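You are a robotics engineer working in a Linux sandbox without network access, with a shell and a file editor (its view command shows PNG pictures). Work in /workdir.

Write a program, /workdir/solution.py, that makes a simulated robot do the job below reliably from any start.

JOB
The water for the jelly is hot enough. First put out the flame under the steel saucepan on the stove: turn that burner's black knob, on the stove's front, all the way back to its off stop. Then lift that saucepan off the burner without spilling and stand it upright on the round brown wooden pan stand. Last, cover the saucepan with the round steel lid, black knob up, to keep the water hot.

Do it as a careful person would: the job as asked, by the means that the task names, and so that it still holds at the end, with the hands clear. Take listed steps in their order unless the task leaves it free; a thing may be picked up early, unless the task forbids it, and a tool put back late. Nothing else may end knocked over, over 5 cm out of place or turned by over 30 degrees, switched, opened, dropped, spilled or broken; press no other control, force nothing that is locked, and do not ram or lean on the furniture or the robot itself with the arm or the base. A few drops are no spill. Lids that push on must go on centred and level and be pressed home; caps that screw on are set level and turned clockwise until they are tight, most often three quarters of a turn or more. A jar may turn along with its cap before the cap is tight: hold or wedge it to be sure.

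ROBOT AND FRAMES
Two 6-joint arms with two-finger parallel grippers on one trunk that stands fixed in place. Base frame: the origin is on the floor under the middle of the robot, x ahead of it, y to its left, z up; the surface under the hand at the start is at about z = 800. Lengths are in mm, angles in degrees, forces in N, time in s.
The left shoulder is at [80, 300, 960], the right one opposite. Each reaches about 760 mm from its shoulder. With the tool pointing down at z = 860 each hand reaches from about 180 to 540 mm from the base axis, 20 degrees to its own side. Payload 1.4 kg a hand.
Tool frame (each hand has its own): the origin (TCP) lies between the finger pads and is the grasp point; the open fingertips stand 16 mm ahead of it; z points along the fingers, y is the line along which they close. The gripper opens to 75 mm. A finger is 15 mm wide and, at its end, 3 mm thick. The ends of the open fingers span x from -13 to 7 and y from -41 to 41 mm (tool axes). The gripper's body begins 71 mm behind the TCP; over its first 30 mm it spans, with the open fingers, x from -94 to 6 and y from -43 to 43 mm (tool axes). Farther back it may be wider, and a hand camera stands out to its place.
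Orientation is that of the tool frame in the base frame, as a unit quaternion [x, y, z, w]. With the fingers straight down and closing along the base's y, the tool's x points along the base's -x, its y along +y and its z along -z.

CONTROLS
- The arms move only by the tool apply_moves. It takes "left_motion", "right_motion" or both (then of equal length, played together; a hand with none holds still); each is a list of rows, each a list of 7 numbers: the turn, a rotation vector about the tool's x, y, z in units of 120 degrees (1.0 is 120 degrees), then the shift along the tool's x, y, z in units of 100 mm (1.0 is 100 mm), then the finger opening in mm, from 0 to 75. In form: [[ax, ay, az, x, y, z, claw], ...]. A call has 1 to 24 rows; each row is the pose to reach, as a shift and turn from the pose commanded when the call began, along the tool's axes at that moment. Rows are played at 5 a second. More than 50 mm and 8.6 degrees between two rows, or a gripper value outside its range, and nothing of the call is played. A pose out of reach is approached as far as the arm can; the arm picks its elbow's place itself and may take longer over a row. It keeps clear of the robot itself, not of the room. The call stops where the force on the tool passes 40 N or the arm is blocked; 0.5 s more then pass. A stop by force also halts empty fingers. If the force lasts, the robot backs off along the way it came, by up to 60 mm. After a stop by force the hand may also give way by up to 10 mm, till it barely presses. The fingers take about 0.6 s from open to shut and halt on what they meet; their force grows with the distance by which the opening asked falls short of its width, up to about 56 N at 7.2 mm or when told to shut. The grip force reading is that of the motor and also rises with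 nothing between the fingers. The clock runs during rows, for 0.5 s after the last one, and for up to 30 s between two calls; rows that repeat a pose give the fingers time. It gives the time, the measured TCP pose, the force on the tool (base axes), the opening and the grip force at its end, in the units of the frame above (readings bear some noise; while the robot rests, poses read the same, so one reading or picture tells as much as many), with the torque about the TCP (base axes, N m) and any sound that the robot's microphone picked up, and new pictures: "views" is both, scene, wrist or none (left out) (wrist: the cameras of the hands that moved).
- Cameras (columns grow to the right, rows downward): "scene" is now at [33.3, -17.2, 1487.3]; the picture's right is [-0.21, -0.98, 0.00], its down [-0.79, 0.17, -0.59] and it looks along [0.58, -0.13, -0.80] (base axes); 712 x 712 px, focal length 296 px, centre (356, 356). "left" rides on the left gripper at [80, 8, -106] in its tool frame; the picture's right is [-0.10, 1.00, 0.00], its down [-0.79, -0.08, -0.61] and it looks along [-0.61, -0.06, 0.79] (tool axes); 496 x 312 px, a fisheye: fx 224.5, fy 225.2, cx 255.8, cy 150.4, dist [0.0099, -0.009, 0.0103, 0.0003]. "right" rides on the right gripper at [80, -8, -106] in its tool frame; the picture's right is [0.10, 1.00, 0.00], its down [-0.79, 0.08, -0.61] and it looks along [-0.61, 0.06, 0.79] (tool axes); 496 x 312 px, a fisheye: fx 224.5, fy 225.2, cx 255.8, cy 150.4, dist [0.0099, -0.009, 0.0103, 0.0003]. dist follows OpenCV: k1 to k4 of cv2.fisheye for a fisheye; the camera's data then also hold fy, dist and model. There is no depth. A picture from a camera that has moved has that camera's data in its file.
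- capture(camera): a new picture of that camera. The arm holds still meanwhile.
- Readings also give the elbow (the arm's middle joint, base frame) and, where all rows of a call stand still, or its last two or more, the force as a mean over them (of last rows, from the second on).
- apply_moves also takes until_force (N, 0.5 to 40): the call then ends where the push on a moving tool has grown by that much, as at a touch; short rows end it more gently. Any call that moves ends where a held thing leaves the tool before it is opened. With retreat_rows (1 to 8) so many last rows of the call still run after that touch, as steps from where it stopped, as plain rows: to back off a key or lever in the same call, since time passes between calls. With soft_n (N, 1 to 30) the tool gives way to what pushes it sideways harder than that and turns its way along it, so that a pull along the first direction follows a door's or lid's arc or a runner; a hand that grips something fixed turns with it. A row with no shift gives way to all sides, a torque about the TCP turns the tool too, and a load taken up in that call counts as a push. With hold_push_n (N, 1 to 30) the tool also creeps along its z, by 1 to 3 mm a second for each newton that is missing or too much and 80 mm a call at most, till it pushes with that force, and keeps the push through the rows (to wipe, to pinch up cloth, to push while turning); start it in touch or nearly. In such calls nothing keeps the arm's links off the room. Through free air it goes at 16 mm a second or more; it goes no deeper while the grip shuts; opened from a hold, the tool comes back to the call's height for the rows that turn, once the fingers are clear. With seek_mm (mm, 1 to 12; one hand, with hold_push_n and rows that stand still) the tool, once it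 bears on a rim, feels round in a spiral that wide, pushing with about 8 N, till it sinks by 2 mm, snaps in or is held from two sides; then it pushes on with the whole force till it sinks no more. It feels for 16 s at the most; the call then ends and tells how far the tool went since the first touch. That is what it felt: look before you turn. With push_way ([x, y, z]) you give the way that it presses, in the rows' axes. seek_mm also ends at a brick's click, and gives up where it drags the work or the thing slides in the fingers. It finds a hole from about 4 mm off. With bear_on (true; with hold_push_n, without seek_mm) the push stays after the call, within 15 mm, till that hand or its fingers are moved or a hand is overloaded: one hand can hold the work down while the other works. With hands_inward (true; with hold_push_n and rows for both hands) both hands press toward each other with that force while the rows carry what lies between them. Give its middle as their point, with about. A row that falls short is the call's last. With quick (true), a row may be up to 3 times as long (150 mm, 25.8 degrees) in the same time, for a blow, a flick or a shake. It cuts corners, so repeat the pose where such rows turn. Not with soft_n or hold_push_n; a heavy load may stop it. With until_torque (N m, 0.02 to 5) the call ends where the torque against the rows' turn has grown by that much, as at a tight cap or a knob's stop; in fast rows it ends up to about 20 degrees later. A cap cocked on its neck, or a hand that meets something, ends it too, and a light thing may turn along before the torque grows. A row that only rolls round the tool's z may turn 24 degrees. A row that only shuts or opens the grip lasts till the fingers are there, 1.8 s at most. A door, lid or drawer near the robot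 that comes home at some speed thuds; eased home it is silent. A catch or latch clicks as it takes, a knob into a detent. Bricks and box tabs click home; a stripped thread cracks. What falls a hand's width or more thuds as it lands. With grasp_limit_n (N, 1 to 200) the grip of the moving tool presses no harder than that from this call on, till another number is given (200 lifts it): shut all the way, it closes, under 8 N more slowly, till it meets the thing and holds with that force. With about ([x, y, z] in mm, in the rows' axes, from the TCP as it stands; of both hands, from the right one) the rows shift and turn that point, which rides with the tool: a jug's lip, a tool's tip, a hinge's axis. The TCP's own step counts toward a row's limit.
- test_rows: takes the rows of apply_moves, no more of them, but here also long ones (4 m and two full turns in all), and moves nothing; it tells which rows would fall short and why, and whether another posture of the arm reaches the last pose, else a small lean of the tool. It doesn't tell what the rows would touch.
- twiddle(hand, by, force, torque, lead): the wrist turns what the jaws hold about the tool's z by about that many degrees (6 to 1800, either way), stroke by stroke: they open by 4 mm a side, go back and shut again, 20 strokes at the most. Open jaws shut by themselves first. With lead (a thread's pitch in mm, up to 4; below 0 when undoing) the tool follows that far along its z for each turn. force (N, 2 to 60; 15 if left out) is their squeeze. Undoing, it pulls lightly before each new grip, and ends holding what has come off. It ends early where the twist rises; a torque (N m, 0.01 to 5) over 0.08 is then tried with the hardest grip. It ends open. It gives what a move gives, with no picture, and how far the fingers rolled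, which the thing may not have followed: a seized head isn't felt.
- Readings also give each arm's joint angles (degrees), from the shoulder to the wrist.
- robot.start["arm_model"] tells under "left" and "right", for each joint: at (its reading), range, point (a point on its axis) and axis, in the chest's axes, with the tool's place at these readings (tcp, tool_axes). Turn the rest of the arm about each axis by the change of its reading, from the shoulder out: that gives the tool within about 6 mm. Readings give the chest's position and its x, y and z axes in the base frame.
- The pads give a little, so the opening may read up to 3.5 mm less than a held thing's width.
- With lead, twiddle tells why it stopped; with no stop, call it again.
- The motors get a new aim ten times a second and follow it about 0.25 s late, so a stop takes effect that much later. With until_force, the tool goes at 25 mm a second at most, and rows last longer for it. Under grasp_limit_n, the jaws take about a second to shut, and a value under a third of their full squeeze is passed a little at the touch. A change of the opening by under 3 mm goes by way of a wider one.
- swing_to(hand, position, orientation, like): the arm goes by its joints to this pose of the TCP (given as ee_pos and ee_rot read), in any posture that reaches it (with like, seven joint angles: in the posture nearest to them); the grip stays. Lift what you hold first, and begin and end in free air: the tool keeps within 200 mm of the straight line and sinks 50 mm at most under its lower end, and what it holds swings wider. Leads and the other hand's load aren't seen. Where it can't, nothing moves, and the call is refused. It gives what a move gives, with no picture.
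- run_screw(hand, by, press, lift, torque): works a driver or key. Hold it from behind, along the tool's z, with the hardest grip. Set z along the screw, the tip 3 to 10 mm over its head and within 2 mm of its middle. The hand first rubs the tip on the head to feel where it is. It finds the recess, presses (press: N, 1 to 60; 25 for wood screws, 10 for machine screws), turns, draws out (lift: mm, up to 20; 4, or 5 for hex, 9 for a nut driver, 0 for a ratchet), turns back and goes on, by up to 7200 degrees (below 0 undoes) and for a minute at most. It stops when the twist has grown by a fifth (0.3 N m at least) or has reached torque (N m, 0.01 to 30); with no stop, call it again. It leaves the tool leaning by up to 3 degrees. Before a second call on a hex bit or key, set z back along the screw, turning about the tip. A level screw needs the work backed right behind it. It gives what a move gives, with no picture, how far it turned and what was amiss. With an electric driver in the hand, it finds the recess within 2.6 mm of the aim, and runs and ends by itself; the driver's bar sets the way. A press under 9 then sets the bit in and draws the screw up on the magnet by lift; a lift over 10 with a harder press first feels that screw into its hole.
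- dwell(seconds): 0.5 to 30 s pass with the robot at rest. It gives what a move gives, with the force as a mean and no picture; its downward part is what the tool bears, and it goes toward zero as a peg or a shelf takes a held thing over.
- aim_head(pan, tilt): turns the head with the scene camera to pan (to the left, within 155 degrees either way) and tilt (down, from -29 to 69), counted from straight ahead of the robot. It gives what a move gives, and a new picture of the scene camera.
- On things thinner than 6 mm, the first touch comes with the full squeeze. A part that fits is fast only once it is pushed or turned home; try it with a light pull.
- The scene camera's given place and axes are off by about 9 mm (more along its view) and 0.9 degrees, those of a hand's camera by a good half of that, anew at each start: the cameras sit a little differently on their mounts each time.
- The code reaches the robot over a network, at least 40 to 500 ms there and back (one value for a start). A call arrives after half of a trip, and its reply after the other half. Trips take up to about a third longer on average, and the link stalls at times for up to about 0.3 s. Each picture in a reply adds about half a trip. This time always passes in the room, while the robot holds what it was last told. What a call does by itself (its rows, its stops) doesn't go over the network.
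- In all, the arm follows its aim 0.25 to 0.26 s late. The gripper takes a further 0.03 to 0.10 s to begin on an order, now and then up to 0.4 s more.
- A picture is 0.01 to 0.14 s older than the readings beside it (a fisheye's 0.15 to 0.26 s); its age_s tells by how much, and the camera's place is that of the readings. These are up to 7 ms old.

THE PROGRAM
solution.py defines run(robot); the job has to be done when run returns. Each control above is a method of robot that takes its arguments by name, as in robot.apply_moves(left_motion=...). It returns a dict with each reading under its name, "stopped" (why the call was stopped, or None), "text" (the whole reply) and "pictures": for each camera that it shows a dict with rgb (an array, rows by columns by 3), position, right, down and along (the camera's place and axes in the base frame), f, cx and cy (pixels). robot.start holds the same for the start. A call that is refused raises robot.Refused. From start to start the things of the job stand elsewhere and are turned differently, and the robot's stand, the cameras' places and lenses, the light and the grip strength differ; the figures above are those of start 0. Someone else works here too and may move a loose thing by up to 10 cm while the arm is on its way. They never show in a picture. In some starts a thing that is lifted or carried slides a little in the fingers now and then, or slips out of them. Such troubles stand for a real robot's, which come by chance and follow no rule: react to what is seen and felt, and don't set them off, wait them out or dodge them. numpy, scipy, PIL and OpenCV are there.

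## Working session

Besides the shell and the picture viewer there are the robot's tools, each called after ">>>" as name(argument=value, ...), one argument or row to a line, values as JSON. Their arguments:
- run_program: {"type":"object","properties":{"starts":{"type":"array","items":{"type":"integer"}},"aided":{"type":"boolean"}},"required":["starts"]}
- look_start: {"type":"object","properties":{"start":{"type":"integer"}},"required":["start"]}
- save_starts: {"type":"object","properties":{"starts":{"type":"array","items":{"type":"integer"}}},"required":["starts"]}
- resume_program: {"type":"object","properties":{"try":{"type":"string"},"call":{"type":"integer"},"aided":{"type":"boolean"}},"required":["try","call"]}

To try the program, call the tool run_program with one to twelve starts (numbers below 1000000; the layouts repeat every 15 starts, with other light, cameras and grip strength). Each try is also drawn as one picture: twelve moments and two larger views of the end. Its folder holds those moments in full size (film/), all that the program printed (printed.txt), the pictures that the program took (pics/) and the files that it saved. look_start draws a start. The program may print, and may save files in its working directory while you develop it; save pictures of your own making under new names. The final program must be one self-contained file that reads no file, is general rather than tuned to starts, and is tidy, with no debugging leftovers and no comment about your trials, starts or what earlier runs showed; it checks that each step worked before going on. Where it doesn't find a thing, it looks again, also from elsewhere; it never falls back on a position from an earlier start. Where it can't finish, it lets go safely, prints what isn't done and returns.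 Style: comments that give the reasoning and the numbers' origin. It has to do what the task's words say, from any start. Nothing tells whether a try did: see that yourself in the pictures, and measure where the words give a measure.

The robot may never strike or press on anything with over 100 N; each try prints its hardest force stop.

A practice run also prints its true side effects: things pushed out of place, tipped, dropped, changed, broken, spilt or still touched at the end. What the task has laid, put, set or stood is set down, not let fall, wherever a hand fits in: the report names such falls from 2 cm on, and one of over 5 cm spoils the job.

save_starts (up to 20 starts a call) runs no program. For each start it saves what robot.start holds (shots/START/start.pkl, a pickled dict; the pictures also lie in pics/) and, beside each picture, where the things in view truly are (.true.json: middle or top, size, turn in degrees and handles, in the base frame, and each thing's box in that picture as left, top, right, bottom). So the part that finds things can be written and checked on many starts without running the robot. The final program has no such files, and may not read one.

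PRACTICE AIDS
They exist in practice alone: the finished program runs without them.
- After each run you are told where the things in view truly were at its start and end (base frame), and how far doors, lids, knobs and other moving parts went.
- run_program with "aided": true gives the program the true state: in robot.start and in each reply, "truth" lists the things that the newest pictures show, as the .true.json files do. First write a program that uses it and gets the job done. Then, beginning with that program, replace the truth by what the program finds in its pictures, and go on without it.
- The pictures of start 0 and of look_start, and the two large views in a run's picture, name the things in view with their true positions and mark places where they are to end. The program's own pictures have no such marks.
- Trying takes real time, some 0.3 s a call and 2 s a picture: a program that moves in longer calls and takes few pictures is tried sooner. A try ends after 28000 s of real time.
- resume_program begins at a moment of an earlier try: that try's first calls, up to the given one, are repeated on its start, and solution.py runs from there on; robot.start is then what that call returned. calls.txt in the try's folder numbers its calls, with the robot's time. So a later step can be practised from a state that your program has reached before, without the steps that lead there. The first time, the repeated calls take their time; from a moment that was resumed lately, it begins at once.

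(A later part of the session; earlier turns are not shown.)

>>> run_program(
  starts=[100,101,102,103,104,105,106,107,108,109],
)

```text
start 100: the program ran to its end; ended at 183 s after 115 calls; force stops 0; side effects: none; picture: runs/024_start100/film.png
truly, at the start (base frame, mm): left burner knob middle [579.0, 3.0, 856.0], turned to 90.0 degrees (shut 0.0, open 140.0); steel saucepan middle [697.0, 6.0, 970.0], turned 175.0 degrees; wooden pan stand middle [349.0, 198.0, 807.0], turned -13.0 degrees; saucepan lid middle [470.0, -107.0, 816.0], turned 134.0 degrees; blue measuring spoon middle [444.0, -276.0, 808.0], turned 7.0 degrees; right burner knob middle [579.0, -352.0, 856.0], turned to 0.0 degrees (shut 0.0, open 140.0); round cake mould middle [645.0, 315.0, 829.0], turned -90.0 degrees; banana slice middle [596.0, 518.0, 818.0], turned -41.0 degrees; banana slice middle [596.0, 519.0, 809.0], turned -35.0 degrees; spoilt banana slice middle [634.0, 490.0, 809.0], turned 96.0 degrees; banana slice middle [592.0, 563.0, 818.0], turned -84.0 degrees; banana slice middle [593.0, 561.0, 809.0], turned -76.0 degrees; mango cube middle [654.0, 513.0, 825.0], turned -153.0 degrees; banana slice middle [627.0, 543.0, 816.0], turned -34.0 degrees; banana slice middle [623.0, 545.0, 808.0], turned -27.0 degrees; mango cube middle [658.0, 540.0, 826.0], turned 87.0 degrees
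truly, at the end (base frame, mm): left burner knob middle [579.0, 3.0, 856.0], turned to 0.0 degrees (shut 0.0, open 140.0); steel saucepan middle [341.0, 128.0, 871.0], turned -89.0 degrees; wooden pan stand middle [349.0, 198.0, 806.0], turned -13.0 degrees; saucepan lid middle [342.0, 196.0, 907.0], turned 170.0 degrees; tea towel middle [448.0, -688.0, 803.0], its own corners [[281.0, -574.0, 801.0], [283.0, -579.0, 803.0], [290.0, -578.0, 804.0], [294.0, -578.0, 806.0]], 26% lying open; blue measuring spoon middle [444.0, -276.0, 808.0], turned 7.0 degrees; banana slice middle [596.0, 518.0, 818.0], turned -41.0 degrees; banana slice middle [592.0, 563.0, 818.0], turned -84.0 degrees; right burner knob middle [579.0, -352.0, 856.0], turned to 0.0 degrees (shut 0.0, open 140.0); banana slice middle [596.0, 519.0, 809.0], turned -35.0 degrees; banana slice middle [593.0, 561.0, 809.0], turned -76.0 degrees; banana slice middle [602.0, 597.0, 818.0], turned 30.0 degrees; banana slice middle [627.0, 543.0, 816.0], turned -34.0 degrees; spoilt banana slice middle [634.0, 490.0, 809.0], turned 96.0 degrees; mango cube middle [654.0, 513.0, 825.0], turned -153.0 degrees; mango cube middle [658.0, 540.0, 826.0], turned 87.0 degrees
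truly, parts that move: left burner knob turns from 0 (shut) to 140 (open) degrees: 90 at the start, -0 to 90 on the way, 0 at the end; right burner knob turns from 0 (shut) to 140 (open) degrees: 0 at the start, 0 to 0 on the way, 0 at the end
Done: the flame is out, and the pan stands covered on its stand.

start 101: the program ran to its end; ended at 159 s after 109 calls; force stops 0; side effects: none; picture: runs/024_start101/film.png
truly, at the start (base frame, mm): left burner knob middle [579.0, 53.0, 856.0], turned to 90.0 degrees (shut 0.0, open 140.0); steel saucepan middle [697.0, 56.0, 970.0], turned 175.0 degrees; wooden pan stand middle [392.0, 219.0, 807.0], turned -15.0 degrees; saucepan lid middle [374.0, -78.0, 816.0], turned 82.0 degrees; blue measuring spoon middle [444.0, -255.0, 808.0], turned 7.0 degrees; right burner knob middle [579.0, -302.0, 856.0], turned to 0.0 degrees (shut 0.0, open 140.0); round cake mould middle [645.0, 365.0, 829.0], turned -90.0 degrees; banana slice middle [596.0, 568.0, 818.0], turned -41.0 degrees; banana slice middle [596.0, 569.0, 809.0], turned -35.0 degrees; tea towel middle [448.0, -638.0, 803.0], its own corners [[281.0, -524.0, 801.0], [283.0, -529.0, 803.0], [290.0, -528.0, 804.0], [294.0, -528.0, 806.0]], 26% lying open; spoilt banana slice middle [634.0, 540.0, 809.0], turned 96.0 degrees; drip tray middle [757.0, -301.0, 884.0], turned -90.0 degrees; burner head middle [757.0, -301.0, 884.0], turned -90.0 degrees; pan support middle [757.0, -301.0, 901.0], turned -90.0 degrees; mango cube middle [654.0, 563.0, 825.0], turned -153.0 degrees; mango cube middle [654.0, 561.0, 812.0], turned -151.0 degrees
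truly, at the end (base frame, mm): left burner knob middle [579.0, 53.0, 856.0], turned to 0.0 degrees (shut 0.0, open 140.0); steel saucepan middle [391.0, 149.0, 871.0], turned -91.0 degrees; wooden pan stand middle [392.0, 219.0, 806.0], turned -15.0 degrees; saucepan lid middle [393.0, 216.0, 907.0], turned 78.0 degrees; tea towel middle [448.0, -638.0, 803.0], its own corners [[281.0, -524.0, 801.0], [283.0, -529.0, 803.0], [290.0, -528.0, 804.0], [294.0, -528.0, 806.0]], 26% lying open; blue measuring spoon middle [444.0, -255.0, 808.0], turned 7.0 degrees; banana slice middle [596.0, 568.0, 818.0], turned -41.0 degrees; banana slice middle [596.0, 569.0, 809.0], turned -35.0 degrees; banana slice middle [592.0, 613.0, 818.0], turned -84.0 degrees; banana slice middle [593.0, 611.0, 809.0], turned -76.0 degrees; right burner knob middle [579.0, -302.0, 856.0], turned to 0.0 degrees (shut 0.0, open 140.0); banana slice middle [602.0, 647.0, 818.0], turned 30.0 degrees; banana slice middle [602.0, 647.0, 809.0], turned 21.0 degrees; banana slice middle [627.0, 593.0, 816.0], turned -34.0 degrees; spoilt banana slice middle [634.0, 540.0, 809.0], turned 96.0 degrees; mango cube middle [654.0, 563.0, 825.0], turned -153.0 degrees
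truly, parts that move: left burner knob turns from 0 (shut) to 140 (open) degrees: 90 at the start, -0 to 90 on the way, 0 at the end; right burner knob turns from 0 (shut) to 140 (open) degrees: 0 at the start, 0 to 0 on the way, 0 at the end; right crockery cupboard door turns from 0 (shut) to 108 (open) degrees: 0 at the start, 0 to 0 on the way, 0 at the end
Done: the flame is out, and the pan stands covered on its stand.

start 102: the program ran to its end; ended at 163 s after 117 calls; force stops 0; side effects: none; picture: runs/024_start102/film.png
truly, at the start (base frame, mm): left burner knob middle [579.0, 3.0, 856.0], turned to 90.0 degrees (shut 0.0, open 140.0); steel saucepan middle [697.0, 6.0, 970.0], turned 175.0 degrees; wooden pan stand middle [383.0, 130.0, 807.0], turned 30.0 degrees; saucepan lid middle [467.0, -176.0, 816.0], turned -4.0 degrees; blue measuring spoon middle [444.0, -323.0, 808.0], turned 7.0 degrees; right burner knob middle [579.0, -352.0, 856.0], turned to 0.0 degrees (shut 0.0, open 140.0); round cake mould middle [645.0, 315.0, 829.0], turned -90.0 degrees; banana slice middle [596.0, 518.0, 818.0], turned -41.0 degrees; banana slice middle [596.0, 519.0, 809.0], turned -35.0 degrees; banana slice middle [592.0, 563.0, 818.0], turned -84.0 degrees; banana slice middle [593.0, 561.0, 809.0], turned -76.0 degrees; banana slice middle [627.0, 543.0, 816.0], turned -34.0 degrees; mango cube middle [658.0, 540.0, 826.0], turned 87.0 degrees; banana slice middle [602.0, 597.0, 818.0], turned 30.0 degrees; drip tray middle [757.0, -351.0, 884.0], turned -90.0 degrees; burner head middle [757.0, -351.0, 884.0], turned -90.0 degrees
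truly, at the end (base frame, mm): left burner knob middle [579.0, 3.0, 856.0], turned to 0.0 degrees (shut 0.0, open 140.0); steel saucepan middle [359.0, 60.0, 871.0], turned -102.0 degrees; wooden pan stand middle [383.0, 130.0, 806.0], turned 30.0 degrees; saucepan lid middle [373.0, 127.0, 907.0], turned 35.0 degrees; tea towel middle [448.0, -688.0, 803.0], its own corners [[281.0, -574.0, 801.0], [283.0, -579.0, 803.0], [290.0, -578.0, 804.0], [294.0, -578.0, 806.0]], 26% lying open; blue measuring spoon middle [444.0, -323.0, 808.0], turned 7.0 degrees; banana slice middle [596.0, 518.0, 818.0], turned -41.0 degrees; banana slice middle [592.0, 563.0, 818.0], turned -84.0 degrees; banana slice middle [596.0, 519.0, 809.0], turned -35.0 degrees; banana slice middle [593.0, 561.0, 809.0], turned -76.0 degrees; right burner knob middle [579.0, -352.0, 856.0], turned to 0.0 degrees (shut 0.0, open 140.0); banana slice middle [602.0, 597.0, 818.0], turned 30.0 degrees; banana slice middle [627.0, 543.0, 816.0], turned -34.0 degrees; spoilt banana slice middle [634.0, 490.0, 809.0], turned 96.0 degrees; mango cube middle [654.0, 513.0, 825.0], turned -153.0 degrees; mango cube middle [658.0, 540.0, 826.0], turned 87.0 degrees
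truly, parts that move: left burner knob turns from 0 (shut) to 140 (open) degrees: 90 at the start, -0 to 90.1 on the way, 0 at the end; right burner knob turns from 0 (shut) to 140 (open) degrees: 0 at the start, 0 to 0 on the way, 0 at the end
Done: the flame is out, and the pan stands covered on its stand.

start 103: the program ran to its end; ended at 184 s after 142 calls; force stops 0; side effects: none; picture: runs/024_start103/film.png
truly, at the start (base frame, mm): left burner knob middle [629.0, -247.0, 856.0], turned to 90.0 degrees (shut 0.0, open 140.0); steel saucepan middle [747.0, -244.0, 970.0], turned 175.0 degrees; wooden pan stand middle [444.0, 198.0, 807.0], turned -106.0 degrees; saucepan lid middle [401.0, -92.0, 816.0], turned 141.0 degrees; blue measuring spoon middle [494.0, -329.0, 808.0], turned 7.0 degrees; banana slice middle [642.0, 313.0, 818.0], turned -84.0 degrees; banana slice middle [643.0, 311.0, 809.0], turned -76.0 degrees; banana slice middle [646.0, 268.0, 818.0], turned -41.0 degrees; banana slice middle [646.0, 269.0, 809.0], turned -35.0 degrees; banana slice middle [652.0, 347.0, 818.0], turned 30.0 degrees; banana slice middle [677.0, 293.0, 816.0], turned -34.0 degrees; spoilt banana slice middle [684.0, 240.0, 809.0], turned 96.0 degrees; kiwi slice middle [693.0, 342.0, 813.0], turned 170.0 degrees; mango cube middle [704.0, 263.0, 825.0], turned -153.0 degrees; mango cube middle [708.0, 290.0, 826.0], turned 87.0 degrees; mango cube middle [704.0, 261.0, 812.0], turned -151.0 degrees
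truly, at the end (base frame, mm): left burner knob middle [629.0, -247.0, 856.0], turned to 0.0 degrees (shut 0.0, open 140.0); steel saucepan middle [437.0, 129.0, 870.0], turned -93.0 degrees; wooden pan stand middle [444.0, 198.0, 806.0], turned -106.0 degrees; saucepan lid middle [442.0, 199.0, 907.0], turned 178.0 degrees; blue measuring spoon middle [494.0, -329.0, 808.0], turned 7.0 degrees; right burner knob middle [629.0, -602.0, 856.0], turned to 0.0 degrees (shut 0.0, open 140.0); green grape middle [632.0, 543.0, 812.0], turned -24.0 degrees; black grape middle [637.0, 520.0, 812.0], turned -111.0 degrees; green grape middle [649.0, 498.0, 812.0], turned 82.0 degrees; orange segment middle [654.0, 562.0, 811.0], turned 95.0 degrees; orange segment middle [665.0, 513.0, 812.0], turned 141.0 degrees; black grape middle [666.0, 482.0, 812.0], turned 69.0 degrees; banana slice middle [652.0, 347.0, 818.0], turned 30.0 degrees
truly, parts that move: left burner knob turns from 0 (shut) to 140 (open) degrees: 90 at the start, -0 to 90 on the way, 0 at the end; right burner knob turns from 0 (shut) to 140 (open) degrees: 0 at the start, 0 to 0 on the way, 0 at the end
Mishap: the left hand does not see the lid
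Done: the flame is out, and the pan stands covered on its stand.

start 104: the program ran to its end; ended at 194 s after 143 calls; force stops 0; side effects: none; picture: runs/024_start104/film.png
truly, at the start (base frame, mm): left burner knob middle [579.0, 3.0, 856.0], turned to 90.0 degrees (shut 0.0, open 140.0); steel saucepan middle [697.0, 6.0, 970.0], turned 175.0 degrees; wooden pan stand middle [441.0, 97.0, 807.0], turned -147.0 degrees; saucepan lid middle [400.0, -281.0, 816.0], turned -90.0 degrees; blue measuring spoon middle [444.0, -413.0, 808.0], turned 7.0 degrees; right burner knob middle [579.0, -352.0, 856.0], turned to 0.0 degrees (shut 0.0, open 140.0); round cake mould middle [645.0, 315.0, 829.0], turned -90.0 degrees; banana slice middle [596.0, 518.0, 818.0], turned -41.0 degrees; banana slice middle [596.0, 519.0, 809.0], turned -35.0 degrees; banana slice middle [592.0, 563.0, 818.0], turned -84.0 degrees; banana slice middle [593.0, 561.0, 809.0], turned -76.0 degrees; banana slice middle [627.0, 543.0, 816.0], turned -34.0 degrees; banana slice middle [623.0, 545.0, 808.0], turned -27.0 degrees; mango cube middle [658.0, 540.0, 826.0], turned 87.0 degrees; drip tray middle [757.0, -351.0, 884.0], turned -90.0 degrees; burner head middle [757.0, -351.0, 884.0], turned -90.0 degrees
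truly, at the end (base frame, mm): left burner knob middle [579.0, 3.0, 856.0], turned to 0.0 degrees (shut 0.0, open 140.0); steel saucepan middle [414.0, 30.0, 870.0], turned -106.0 degrees; wooden pan stand middle [441.0, 97.0, 806.0], turned -147.0 degrees; saucepan lid middle [434.0, 97.0, 907.0], turned -48.0 degrees; blue measuring spoon middle [444.0, -413.0, 808.0], turned 7.0 degrees; tea towel middle [448.0, -688.0, 803.0], its own corners [[281.0, -574.0, 801.0], [283.0, -579.0, 803.0], [290.0, -578.0, 804.0], [294.0, -578.0, 806.0]], 26% lying open; right burner knob middle [579.0, -352.0, 856.0], turned to 0.0 degrees (shut 0.0, open 140.0); banana slice middle [596.0, 518.0, 818.0], turned -41.0 degrees; banana slice middle [592.0, 563.0, 818.0], turned -84.0 degrees; banana slice middle [593.0, 561.0, 809.0], turned -76.0 degrees; banana slice middle [602.0, 597.0, 818.0], turned 30.0 degrees; banana slice middle [627.0, 543.0, 816.0], turned -34.0 degrees; spoilt banana slice middle [634.0, 490.0, 809.0], turned 96.0 degrees; mango cube middle [654.0, 513.0, 825.0], turned -153.0 degrees; kiwi slice middle [643.0, 592.0, 813.0], turned 170.0 degrees; mango cube middle [658.0, 540.0, 826.0], turned 87.0 degrees
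truly, parts that move: left burner knob turns from 0 (shut) to 140 (open) degrees: 90 at the start, -0 to 90.1 on the way, 0 at the end; right burner knob turns from 0 (shut) to 140 (open) degrees: 0 at the start, 0 to 0 on the way, 0 at the end
Mishap: the right hand does not see the lid
Done: the flame is out, and the pan stands covered on its stand.

start 105: the program ran to its end; ended at 156 s after 115 calls; force stops 0; side effects: none; picture: runs/024_start105/film.png
truly, at the start (base frame, mm): left burner knob middle [579.0, -97.0, 856.0], turned to 90.0 degrees (shut 0.0, open 140.0); steel saucepan middle [697.0, -94.0, 970.0], turned 175.0 degrees; wooden pan stand middle [392.0, 156.0, 807.0], turned 94.0 degrees; saucepan lid middle [444.0, -174.0, 816.0], turned -114.0 degrees; blue measuring spoon middle [444.0, -364.0, 808.0], turned 7.0 degrees; right burner knob middle [579.0, -452.0, 856.0], turned to 0.0 degrees (shut 0.0, open 140.0); banana slice middle [596.0, 418.0, 818.0], turned -41.0 degrees; banana slice middle [592.0, 463.0, 818.0], turned -84.0 degrees; banana slice middle [593.0, 461.0, 809.0], turned -76.0 degrees; round cake mould middle [645.0, 215.0, 829.0], turned -90.0 degrees; banana slice middle [627.0, 443.0, 816.0], turned -34.0 degrees; banana slice middle [623.0, 445.0, 808.0], turned -27.0 degrees; banana slice middle [602.0, 497.0, 818.0], turned 30.0 degrees; banana slice middle [602.0, 497.0, 809.0], turned 21.0 degrees; mango cube middle [658.0, 440.0, 826.0], turned 87.0 degrees; mango cube middle [682.0, 391.0, 827.0], turned -113.0 degrees
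truly, at the end (base frame, mm): left burner knob middle [579.0, -97.0, 856.0], turned to 0.1 degrees (shut 0.0, open 140.0); steel saucepan middle [384.0, 88.0, 871.0], turned -97.0 degrees; wooden pan stand middle [392.0, 156.0, 806.0], turned 94.0 degrees; saucepan lid middle [395.0, 156.0, 907.0], turned -79.0 degrees; blue measuring spoon middle [444.0, -364.0, 808.0], turned 7.0 degrees; right burner knob middle [579.0, -452.0, 856.0], turned to 0.0 degrees (shut 0.0, open 140.0); tea towel middle [448.0, -788.0, 803.0], its own corners [[281.0, -674.0, 801.0], [283.0, -679.0, 803.0], [290.0, -678.0, 804.0], [294.0, -678.0, 806.0]], 26% lying open; banana slice middle [592.0, 463.0, 818.0], turned -84.0 degrees; banana slice middle [602.0, 497.0, 818.0], turned 30.0 degrees; banana slice middle [593.0, 461.0, 809.0], turned -76.0 degrees; banana slice middle [596.0, 418.0, 818.0], turned -41.0 degrees; banana slice middle [596.0, 419.0, 809.0], turned -35.0 degrees; black grape middle [587.0, 670.0, 812.0], turned -111.0 degrees; green grape middle [599.0, 648.0, 812.0], turned 82.0 degrees; green grape middle [582.0, 693.0, 812.0], turned -24.0 degrees; banana slice middle [627.0, 443.0, 816.0], turned -34.0 degrees
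truly, parts that move: left burner knob turns from 0 (shut) to 140 (open) degrees: 90 at the start, -0 to 90 on the way, 0.1 at the end; right burner knob turns from 0 (shut) to 140 (open) degrees: 0 at the start, 0 to 0 on the way, 0 at the end
Done: the flame is out, and the pan stands covered on its stand.

start 106: the program ran to its end; ended at 156 s after 114 calls; force stops 0; side effects: none; picture: runs/024_start106/film.png
truly, at the start (base frame, mm): left burner knob middle [579.0, 3.0, 856.0], turned to 90.0 degrees (shut 0.0, open 140.0); steel saucepan middle [697.0, 6.0, 970.0], turned 175.0 degrees; wooden pan stand middle [348.0, -16.0, 807.0], turned -95.0 degrees; saucepan lid middle [430.0, -186.0, 816.0], turned -91.0 degrees; blue measuring spoon middle [444.0, -322.0, 808.0], turned 7.0 degrees; right burner knob middle [579.0, -352.0, 856.0], turned to 0.0 degrees (shut 0.0, open 140.0); round cake mould middle [645.0, 315.0, 829.0], turned -90.0 degrees; banana slice middle [596.0, 518.0, 818.0], turned -41.0 degrees; banana slice middle [596.0, 519.0, 809.0], turned -35.0 degrees; banana slice middle [592.0, 563.0, 818.0], turned -84.0 degrees; banana slice middle [593.0, 561.0, 809.0], turned -76.0 degrees; banana slice middle [627.0, 543.0, 816.0], turned -34.0 degrees; mango cube middle [658.0, 540.0, 826.0], turned 87.0 degrees; drip tray middle [757.0, -351.0, 884.0], turned -90.0 degrees; burner head middle [757.0, -351.0, 884.0], turned -90.0 degrees; pan support middle [757.0, -351.0, 901.0], turned -90.0 degrees
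truly, at the end (base frame, mm): left burner knob middle [579.0, 3.0, 856.0], turned to 0.0 degrees (shut 0.0, open 140.0); steel saucepan middle [309.0, -74.0, 871.0], turned -123.0 degrees; wooden pan stand middle [348.0, -16.0, 806.0], turned -95.0 degrees; saucepan lid middle [347.0, -17.0, 907.0], turned -82.0 degrees; tea towel middle [448.0, -688.0, 803.0], its own corners [[281.0, -574.0, 801.0], [283.0, -579.0, 803.0], [290.0, -578.0, 804.0], [294.0, -578.0, 806.0]], 26% lying open; blue measuring spoon middle [444.0, -322.0, 808.0], turned 7.0 degrees; banana slice middle [596.0, 518.0, 818.0], turned -41.0 degrees; banana slice middle [592.0, 563.0, 818.0], turned -84.0 degrees; banana slice middle [596.0, 519.0, 809.0], turned -35.0 degrees; banana slice middle [593.0, 561.0, 809.0], turned -76.0 degrees; right burner knob middle [579.0, -352.0, 856.0], turned to 0.0 degrees (shut 0.0, open 140.0); banana slice middle [602.0, 597.0, 818.0], turned 30.0 degrees; banana slice middle [627.0, 543.0, 816.0], turned -34.0 degrees; spoilt banana slice middle [634.0, 490.0, 809.0], turned 96.0 degrees; mango cube middle [654.0, 513.0, 825.0], turned -153.0 degrees; kiwi slice middle [643.0, 592.0, 813.0], turned 170.0 degrees
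truly, parts that move: left burner knob turns from 0 (shut) to 140 (open) degrees: 90 at the start, -0 to 90 on the way, 0 at the end; right burner knob turns from 0 (shut) to 140 (open) degrees: 0 at the start, 0 to 0 on the way, 0 at the end
Done: the flame is out, and the pan stands covered on its stand.

start 107: the program ran to its end; ended at 170 s after 120 calls; force stops 0; side effects: none; picture: runs/024_start107/film.png
truly, at the start (base frame, mm): left burner knob middle [629.0, -147.0, 856.0], turned to 90.0 degrees (shut 0.0, open 140.0); steel saucepan middle [747.0, -144.0, 970.0], turned 175.0 degrees; wooden pan stand middle [405.0, 237.0, 807.0], turned 59.0 degrees; saucepan lid middle [400.0, -111.0, 816.0], turned 131.0 degrees; blue measuring spoon middle [494.0, -285.0, 808.0], turned 7.0 degrees; banana slice middle [646.0, 368.0, 818.0], turned -41.0 degrees; banana slice middle [646.0, 369.0, 809.0], turned -35.0 degrees; banana slice middle [642.0, 413.0, 818.0], turned -84.0 degrees; banana slice middle [643.0, 411.0, 809.0], turned -76.0 degrees; spoilt banana slice middle [684.0, 340.0, 809.0], turned 96.0 degrees; banana slice middle [652.0, 447.0, 818.0], turned 30.0 degrees; banana slice middle [677.0, 393.0, 816.0], turned -34.0 degrees; banana slice middle [673.0, 395.0, 808.0], turned -27.0 degrees; right burner knob middle [629.0, -502.0, 856.0], turned to 0.0 degrees (shut 0.0, open 140.0); mango cube middle [704.0, 363.0, 825.0], turned -153.0 degrees; mango cube middle [704.0, 361.0, 812.0], turned -151.0 degrees
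truly, at the end (base frame, mm): left burner knob middle [629.0, -147.0, 856.0], turned to 0.0 degrees (shut 0.0, open 140.0); steel saucepan middle [398.0, 165.0, 871.0], turned -93.0 degrees; wooden pan stand middle [405.0, 237.0, 806.0], turned 59.0 degrees; saucepan lid middle [403.0, 233.0, 907.0], turned 172.0 degrees; blue measuring spoon middle [494.0, -285.0, 808.0], turned 7.0 degrees; right burner knob middle [629.0, -502.0, 856.0], turned to 0.0 degrees (shut 0.0, open 140.0); banana slice middle [642.0, 413.0, 818.0], turned -84.0 degrees; black grape middle [637.0, 620.0, 812.0], turned -111.0 degrees; banana slice middle [652.0, 447.0, 818.0], turned 30.0 degrees; green grape middle [632.0, 643.0, 812.0], turned -24.0 degrees; banana slice middle [643.0, 411.0, 809.0], turned -76.0 degrees; banana slice middle [652.0, 447.0, 809.0], turned 21.0 degrees; green grape middle [649.0, 598.0, 812.0], turned 82.0 degrees; tea towel middle [498.0, -838.0, 803.0], its own corners [[331.0, -724.0, 801.0], [333.0, -729.0, 803.0], [340.0, -728.0, 804.0], [344.0, -728.0, 806.0]], 26% lying open; banana slice middle [646.0, 368.0, 818.0], turned -41.0 degrees; banana slice middle [646.0, 369.0, 809.0], turned -35.0 degrees
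truly, parts that move: left burner knob turns from 0 (shut) to 140 (open) degrees: 90 at the start, -0 to 90.1 on the way, 0 at the end; right burner knob turns from 0 (shut) to 140 (open) degrees: 0 at the start, 0 to 0 on the way, 0 at the end; right crockery cupboard door turns from 0 (shut) to 108 (open) degrees: 0 at the start, 0 to 0 on the way, 0 at the end
Done: the flame is out, and the pan stands covered on its stand.

start 108: the program ran to its end; ended at 270 s after 206 calls; force stops 0; side effects: none; picture: runs/024_start108/film.png
truly, at the start (base frame, mm): left burner knob middle [579.0, 53.0, 856.0], turned to 90.0 degrees (shut 0.0, open 140.0); steel saucepan middle [697.0, 56.0, 970.0], turned 175.0 degrees; wooden pan stand middle [418.0, 345.0, 807.0], turned -20.0 degrees; saucepan lid middle [464.0, 108.0, 816.0], turned 175.0 degrees; blue measuring spoon middle [444.0, -144.0, 808.0], turned 7.0 degrees; right burner knob middle [579.0, -302.0, 856.0], turned to 0.0 degrees (shut 0.0, open 140.0); round cake mould middle [645.0, 365.0, 829.0], turned -90.0 degrees; tea towel middle [448.0, -638.0, 803.0], its own corners [[281.0, -524.0, 801.0], [283.0, -529.0, 803.0], [290.0, -528.0, 804.0], [294.0, -528.0, 806.0]], 26% lying open; banana slice middle [596.0, 568.0, 818.0], turned -41.0 degrees; banana slice middle [596.0, 569.0, 809.0], turned -35.0 degrees; spoilt banana slice middle [634.0, 540.0, 809.0], turned 96.0 degrees; drip tray middle [757.0, -301.0, 884.0], turned -90.0 degrees; burner head middle [757.0, -301.0, 884.0], turned -90.0 degrees; pan support middle [757.0, -301.0, 901.0], turned -90.0 degrees; mango cube middle [654.0, 563.0, 825.0], turned -153.0 degrees; mango cube middle [654.0, 561.0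, 812.0], turned -151.0 degrees
truly, at the end (base frame, mm): left burner knob middle [579.0, 53.0, 856.0], turned to 0.0 degrees (shut 0.0, open 140.0); steel saucepan middle [418.0, 277.0, 871.0], turned -89.0 degrees; wooden pan stand middle [418.0, 345.0, 806.0], turned -20.0 degrees; saucepan lid middle [418.0, 345.0, 907.0], turned -149.0 degrees; tea towel middle [448.0, -638.0, 803.0], its own corners [[281.0, -524.0, 801.0], [283.0, -529.0, 803.0], [290.0, -528.0, 804.0], [294.0, -528.0, 806.0]], 26% lying open; banana slice middle [596.0, 568.0, 818.0], turned -41.0 degrees; banana slice middle [596.0, 569.0, 809.0], turned -35.0 degrees; banana slice middle [592.0, 613.0, 818.0], turned -84.0 degrees; banana slice middle [593.0, 611.0, 809.0], turned -76.0 degrees; right burner knob middle [579.0, -302.0, 856.0], turned to 0.0 degrees (shut 0.0, open 140.0); banana slice middle [602.0, 647.0, 818.0], turned 30.0 degrees; banana slice middle [602.0, 647.0, 809.0], turned 21.0 degrees; banana slice middle [627.0, 593.0, 816.0], turned -34.0 degrees; spoilt banana slice middle [634.0, 540.0, 809.0], turned 96.0 degrees; mango cube middle [654.0, 563.0, 825.0], turned -153.0 degrees; mango cube middle [654.0, 561.0, 812.0], turned -151.0 degrees
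truly, parts that move: left burner knob turns from 0 (shut) to 140 (open) degrees: 90 at the start, -0 to 90.1 on the way, 0 at the end; right burner knob turns from 0 (shut) to 140 (open) degrees: 0 at the start, 0 to 0 on the way, 0 at the end; right crockery cupboard door turns from 0 (shut) to 108 (open) degrees: 0 at the start, 0 to 0 on the way, 0 at the end
Mishap: the left hand does not see the lid
Mishap: the left arm stopped in row 10 (left hand): the held thing left the tool; the commanded pose is now the measured one
Done: the flame is out, and the pan stands covered on its stand.

start 109: the program ran to its end; ended at 164 s after 114 calls; force stops 0; side effects: none; picture: runs/024_start109/film.png
truly, at the start (base frame, mm): left burner knob middle [579.0, 3.0, 856.0], turned to 90.0 degrees (shut 0.0, open 140.0); steel saucepan middle [697.0, 6.0, 970.0], turned 175.0 degrees; wooden pan stand middle [406.0, -8.0, 807.0], turned -64.0 degrees; saucepan lid middle [400.0, -284.0, 816.0], turned -90.0 degrees; blue measuring spoon middle [444.0, -417.0, 808.0], turned 7.0 degrees; right burner knob middle [579.0, -352.0, 856.0], turned to 0.0 degrees (shut 0.0, open 140.0); round cake mould middle [645.0, 315.0, 829.0], turned -90.0 degrees; banana slice middle [596.0, 518.0, 818.0], turned -41.0 degrees; banana slice middle [596.0, 519.0, 809.0], turned -35.0 degrees; spoilt banana slice middle [634.0, 490.0, 809.0], turned 96.0 degrees; banana slice middle [592.0, 563.0, 818.0], turned -84.0 degrees; banana slice middle [593.0, 561.0, 809.0], turned -76.0 degrees; mango cube middle [654.0, 513.0, 825.0], turned -153.0 degrees; banana slice middle [627.0, 543.0, 816.0], turned -34.0 degrees; banana slice middle [623.0, 545.0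, 808.0], turned -27.0 degrees; mango cube middle [658.0, 540.0, 826.0], turned 87.0 degrees
truly, at the end (base frame, mm): left burner knob middle [579.0, 3.0, 856.0], turned to 0.0 degrees (shut 0.0, open 140.0); steel saucepan middle [368.0, -67.0, 871.0], turned -123.0 degrees; wooden pan stand middle [406.0, -8.0, 806.0], turned -64.0 degrees; saucepan lid middle [404.0, -8.0, 907.0], turned -51.0 degrees; blue measuring spoon middle [444.0, -417.0, 808.0], turned 7.0 degrees; tea towel middle [448.0, -688.0, 803.0], its own corners [[281.0, -574.0, 801.0], [283.0, -579.0, 803.0], [290.0, -578.0, 804.0], [294.0, -578.0, 806.0]], 26% lying open; banana slice middle [596.0, 518.0, 818.0], turned -41.0 degrees; banana slice middle [592.0, 563.0, 818.0], turned -84.0 degrees; right burner knob middle [579.0, -352.0, 856.0], turned to 0.0 degrees (shut 0.0, open 140.0); banana slice middle [593.0, 561.0, 809.0], turned -76.0 degrees; banana slice middle [602.0, 597.0, 818.0], turned 30.0 degrees; banana slice middle [627.0, 543.0, 816.0], turned -34.0 degrees; spoilt banana slice middle [634.0, 490.0, 809.0], turned 96.0 degrees; mango cube middle [654.0, 513.0, 825.0], turned -153.0 degrees; mango cube middle [658.0, 540.0, 826.0], turned 87.0 degrees; kiwi slice middle [643.0, 592.0, 813.0], turned 170.0 degrees
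truly, parts that move: left burner knob turns from 0 (shut) to 140 (open) degrees: 90 at the start, -0 to 90 on the way, 0 at the end; right burner knob turns from 0 (shut) to 140 (open) degrees: 0 at the start, 0 to 0 on the way, 0 at the end
Done: the flame is out, and the pan stands covered on its stand.
```

```bash
cd /workdir; ls runs | tail -15; wc -l solution.py; head -60 solution.py
```

```text
023_start54
023_start55
023_start56
023_start62
023_start63
024_start100
024_start101
024_start102
024_start103
024_start104
024_start105
024_start106
024_start107
024_start108
024_start109
1210 solution.py
"""Put out the flame, stand the saucepan on its wooden stand and cover it with its lid.

The head's camera finds the things roughly and checks the results. The arm's readings are some
millimetres and degrees off, so each grip is then guided by the hand's own camera, which shares
these errors. After a mishap the arms withdraw, and the step is done again from a fresh look.

Lengths are in mm and angles in degrees; places are in the base frame unless said otherwise.
"""

import re
from collections import namedtuple
from contextlib import suppress

import cv2
import numpy as np
from scipy.ndimage import map_coordinates
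from scipy.optimize import least_squares
from scipy.spatial.transform import Rotation

X, Y, Z = UPRIGHT = np.eye(3)
COUNTER = 800
# A swing may sink by 50 mm; from this height it still clears the pan's handle on the stand.
SWING_HEIGHT = COUNTER + 205


class Failed(Exception):
    """A step cannot be finished. The text says why; `back_to` names an earlier step that has to be done again."""

    def __init__(self, text, back_to=None):
        super().__init__(text)
        self.back_to = back_to


class OutOfReach(Failed):
    """The arm has gone as far as it can, which is well short of its goal."""


# ---------------------------------------------------------------- geometry

def unit(v):
    return np.asarray(v, float) / np.linalg.norm(v, axis=-1, keepdims=True)


def turn(vector):
    """The rotation matrix of a rotation vector in degrees."""
    return cv2.Rodrigues(np.radians(np.asarray(vector, float)))[0]


def turn_vector(matrix):
    return np.degrees(Rotation.from_matrix(matrix).as_rotvec())


def pointing(pitch, yaw=0.0):
    """Tool axes with the fingers `pitch` below level, `yaw` to the left, closing sideways."""
    return turn(Z * yaw) @ turn(Y * (pitch - 90)) @ np.diag([-1.0, 1.0, -1.0])


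def leaning(normal, start=Z):
    """The least turn that takes `start` to `normal`."""
    axis = np.cross(start, normal)
```

View /workdir/runs/024_start108/film.png

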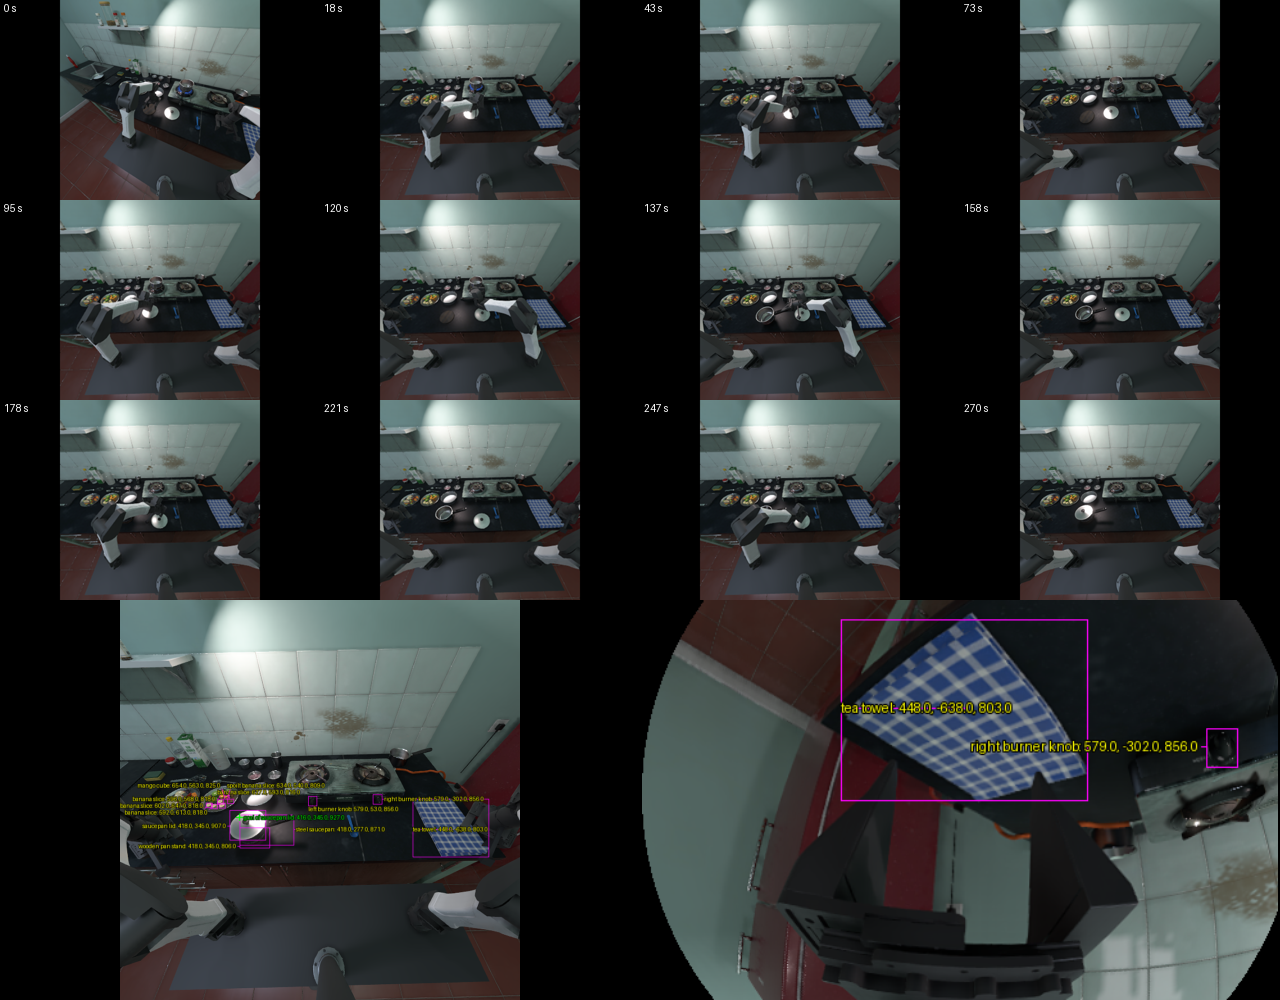

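```bash
cd /workdir/runs; for s in 103 104 108; do echo "== $s"; ls 024_start$s; cat 024_start$s/printed.txt; ls 024_start$s/pics | grep png | tr '\n' ' '; echo; done
```

```text
== 103
calls.txt
film
film.png
pics
printed.txt
solution.py
Mishap: the left hand does not see the lid
Done: the flame is out, and the pan stands covered on its stand.
000_left.png 000_right.png 000_scene.png 003_left.png 008_right.png 011_scene.png 015_right.png 020_right.png 024_right.png 027_right.png 035_right.png 039_right.png 041_right.png 045_right.png 055_right.png 060_scene.png 061_scene.png 063_right.png 067_right.png 069_right.png 073_right.png 078_scene.png 080_scene.png 082_scene.png 088_scene.png 089_scene.png 090_scene.png 092_left.png 096_left.png 099_left.png 104_left.png 108_left.png 111_left.png 117_scene.png 118_scene.png 121_right.png 125_right.png 129_right.png 134_right.png 137_right.png 140_right.png 143_right.png 146_right.png 147_scene.png 149_right.png 153_right.png 161_right.png 166_scene.png 
== 104
calls.txt
film
film.png
pics
printed.txt
solution.py
Mishap: the right hand does not see the lid
Done: the flame is out, and the pan stands covered on its stand.
000_left.png 000_right.png 000_scene.png 003_left.png 008_right.png 011_scene.png 015_left.png 018_left.png 021_left.png 025_left.png 033_left.png 035_left.png 040_left.png 044_left.png 055_left.png 060_scene.png 061_scene.png 063_right.png 067_right.png 069_right.png 072_right.png 077_scene.png 079_scene.png 081_scene.png 085_scene.png 091_scene.png 092_scene.png 093_scene.png 095_right.png 099_right.png 103_right.png 108_right.png 110_right.png 112_right.png 118_scene.png 119_scene.png 121_right.png 124_right.png 129_right.png 133_right.png 138_right.png 141_right.png 143_right.png 147_right.png 148_scene.png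 150_right.png 154_right.png 163_right.png 167_scene.png 
== 108
calls.txt
film
film.png
pics
printed.txt
solution.py
Mishap: the left hand does not see the lid
Mishap: the left arm stopped in row 10 (left hand): the held thing left the tool; the commanded pose is now the measured one
Done: the flame is out, and the pan stands covered on its stand.
000_left.png 000_right.png 000_scene.png 003_left.png 008_right.png 011_scene.png 015_left.png 019_left.png 024_left.png 027_left.png 036_left.png 039_left.png 043_left.png 048_left.png 058_left.png 063_scene.png 064_scene.png 068_left.png 071_left.png 076_left.png 081_left.png 086_left.png 088_left.png 092_left.png 105_right.png 107_right.png 111_right.png 115_right.png 121_scene.png 123_scene.png 125_scene.png 129_scene.png 134_scene.png 135_scene.png 136_scene.png 138_left.png 142_left.png 146_left.png 150_left.png 155_left.png 157_left.png 163_scene.png 164_scene.png 166_left.png 169_left.png 171_left.png 176_left.png 178_left.png 182_left.png 186_left.png 193_scene.png 194_scene.png 196_left.png 200_left.png 203_left.png 208_left.png 211_left.png 214_left.png 216_left.png 220_left.png 221_scene.png 223_left.png 226_left.png 233_left.png 237_scene.png 
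```

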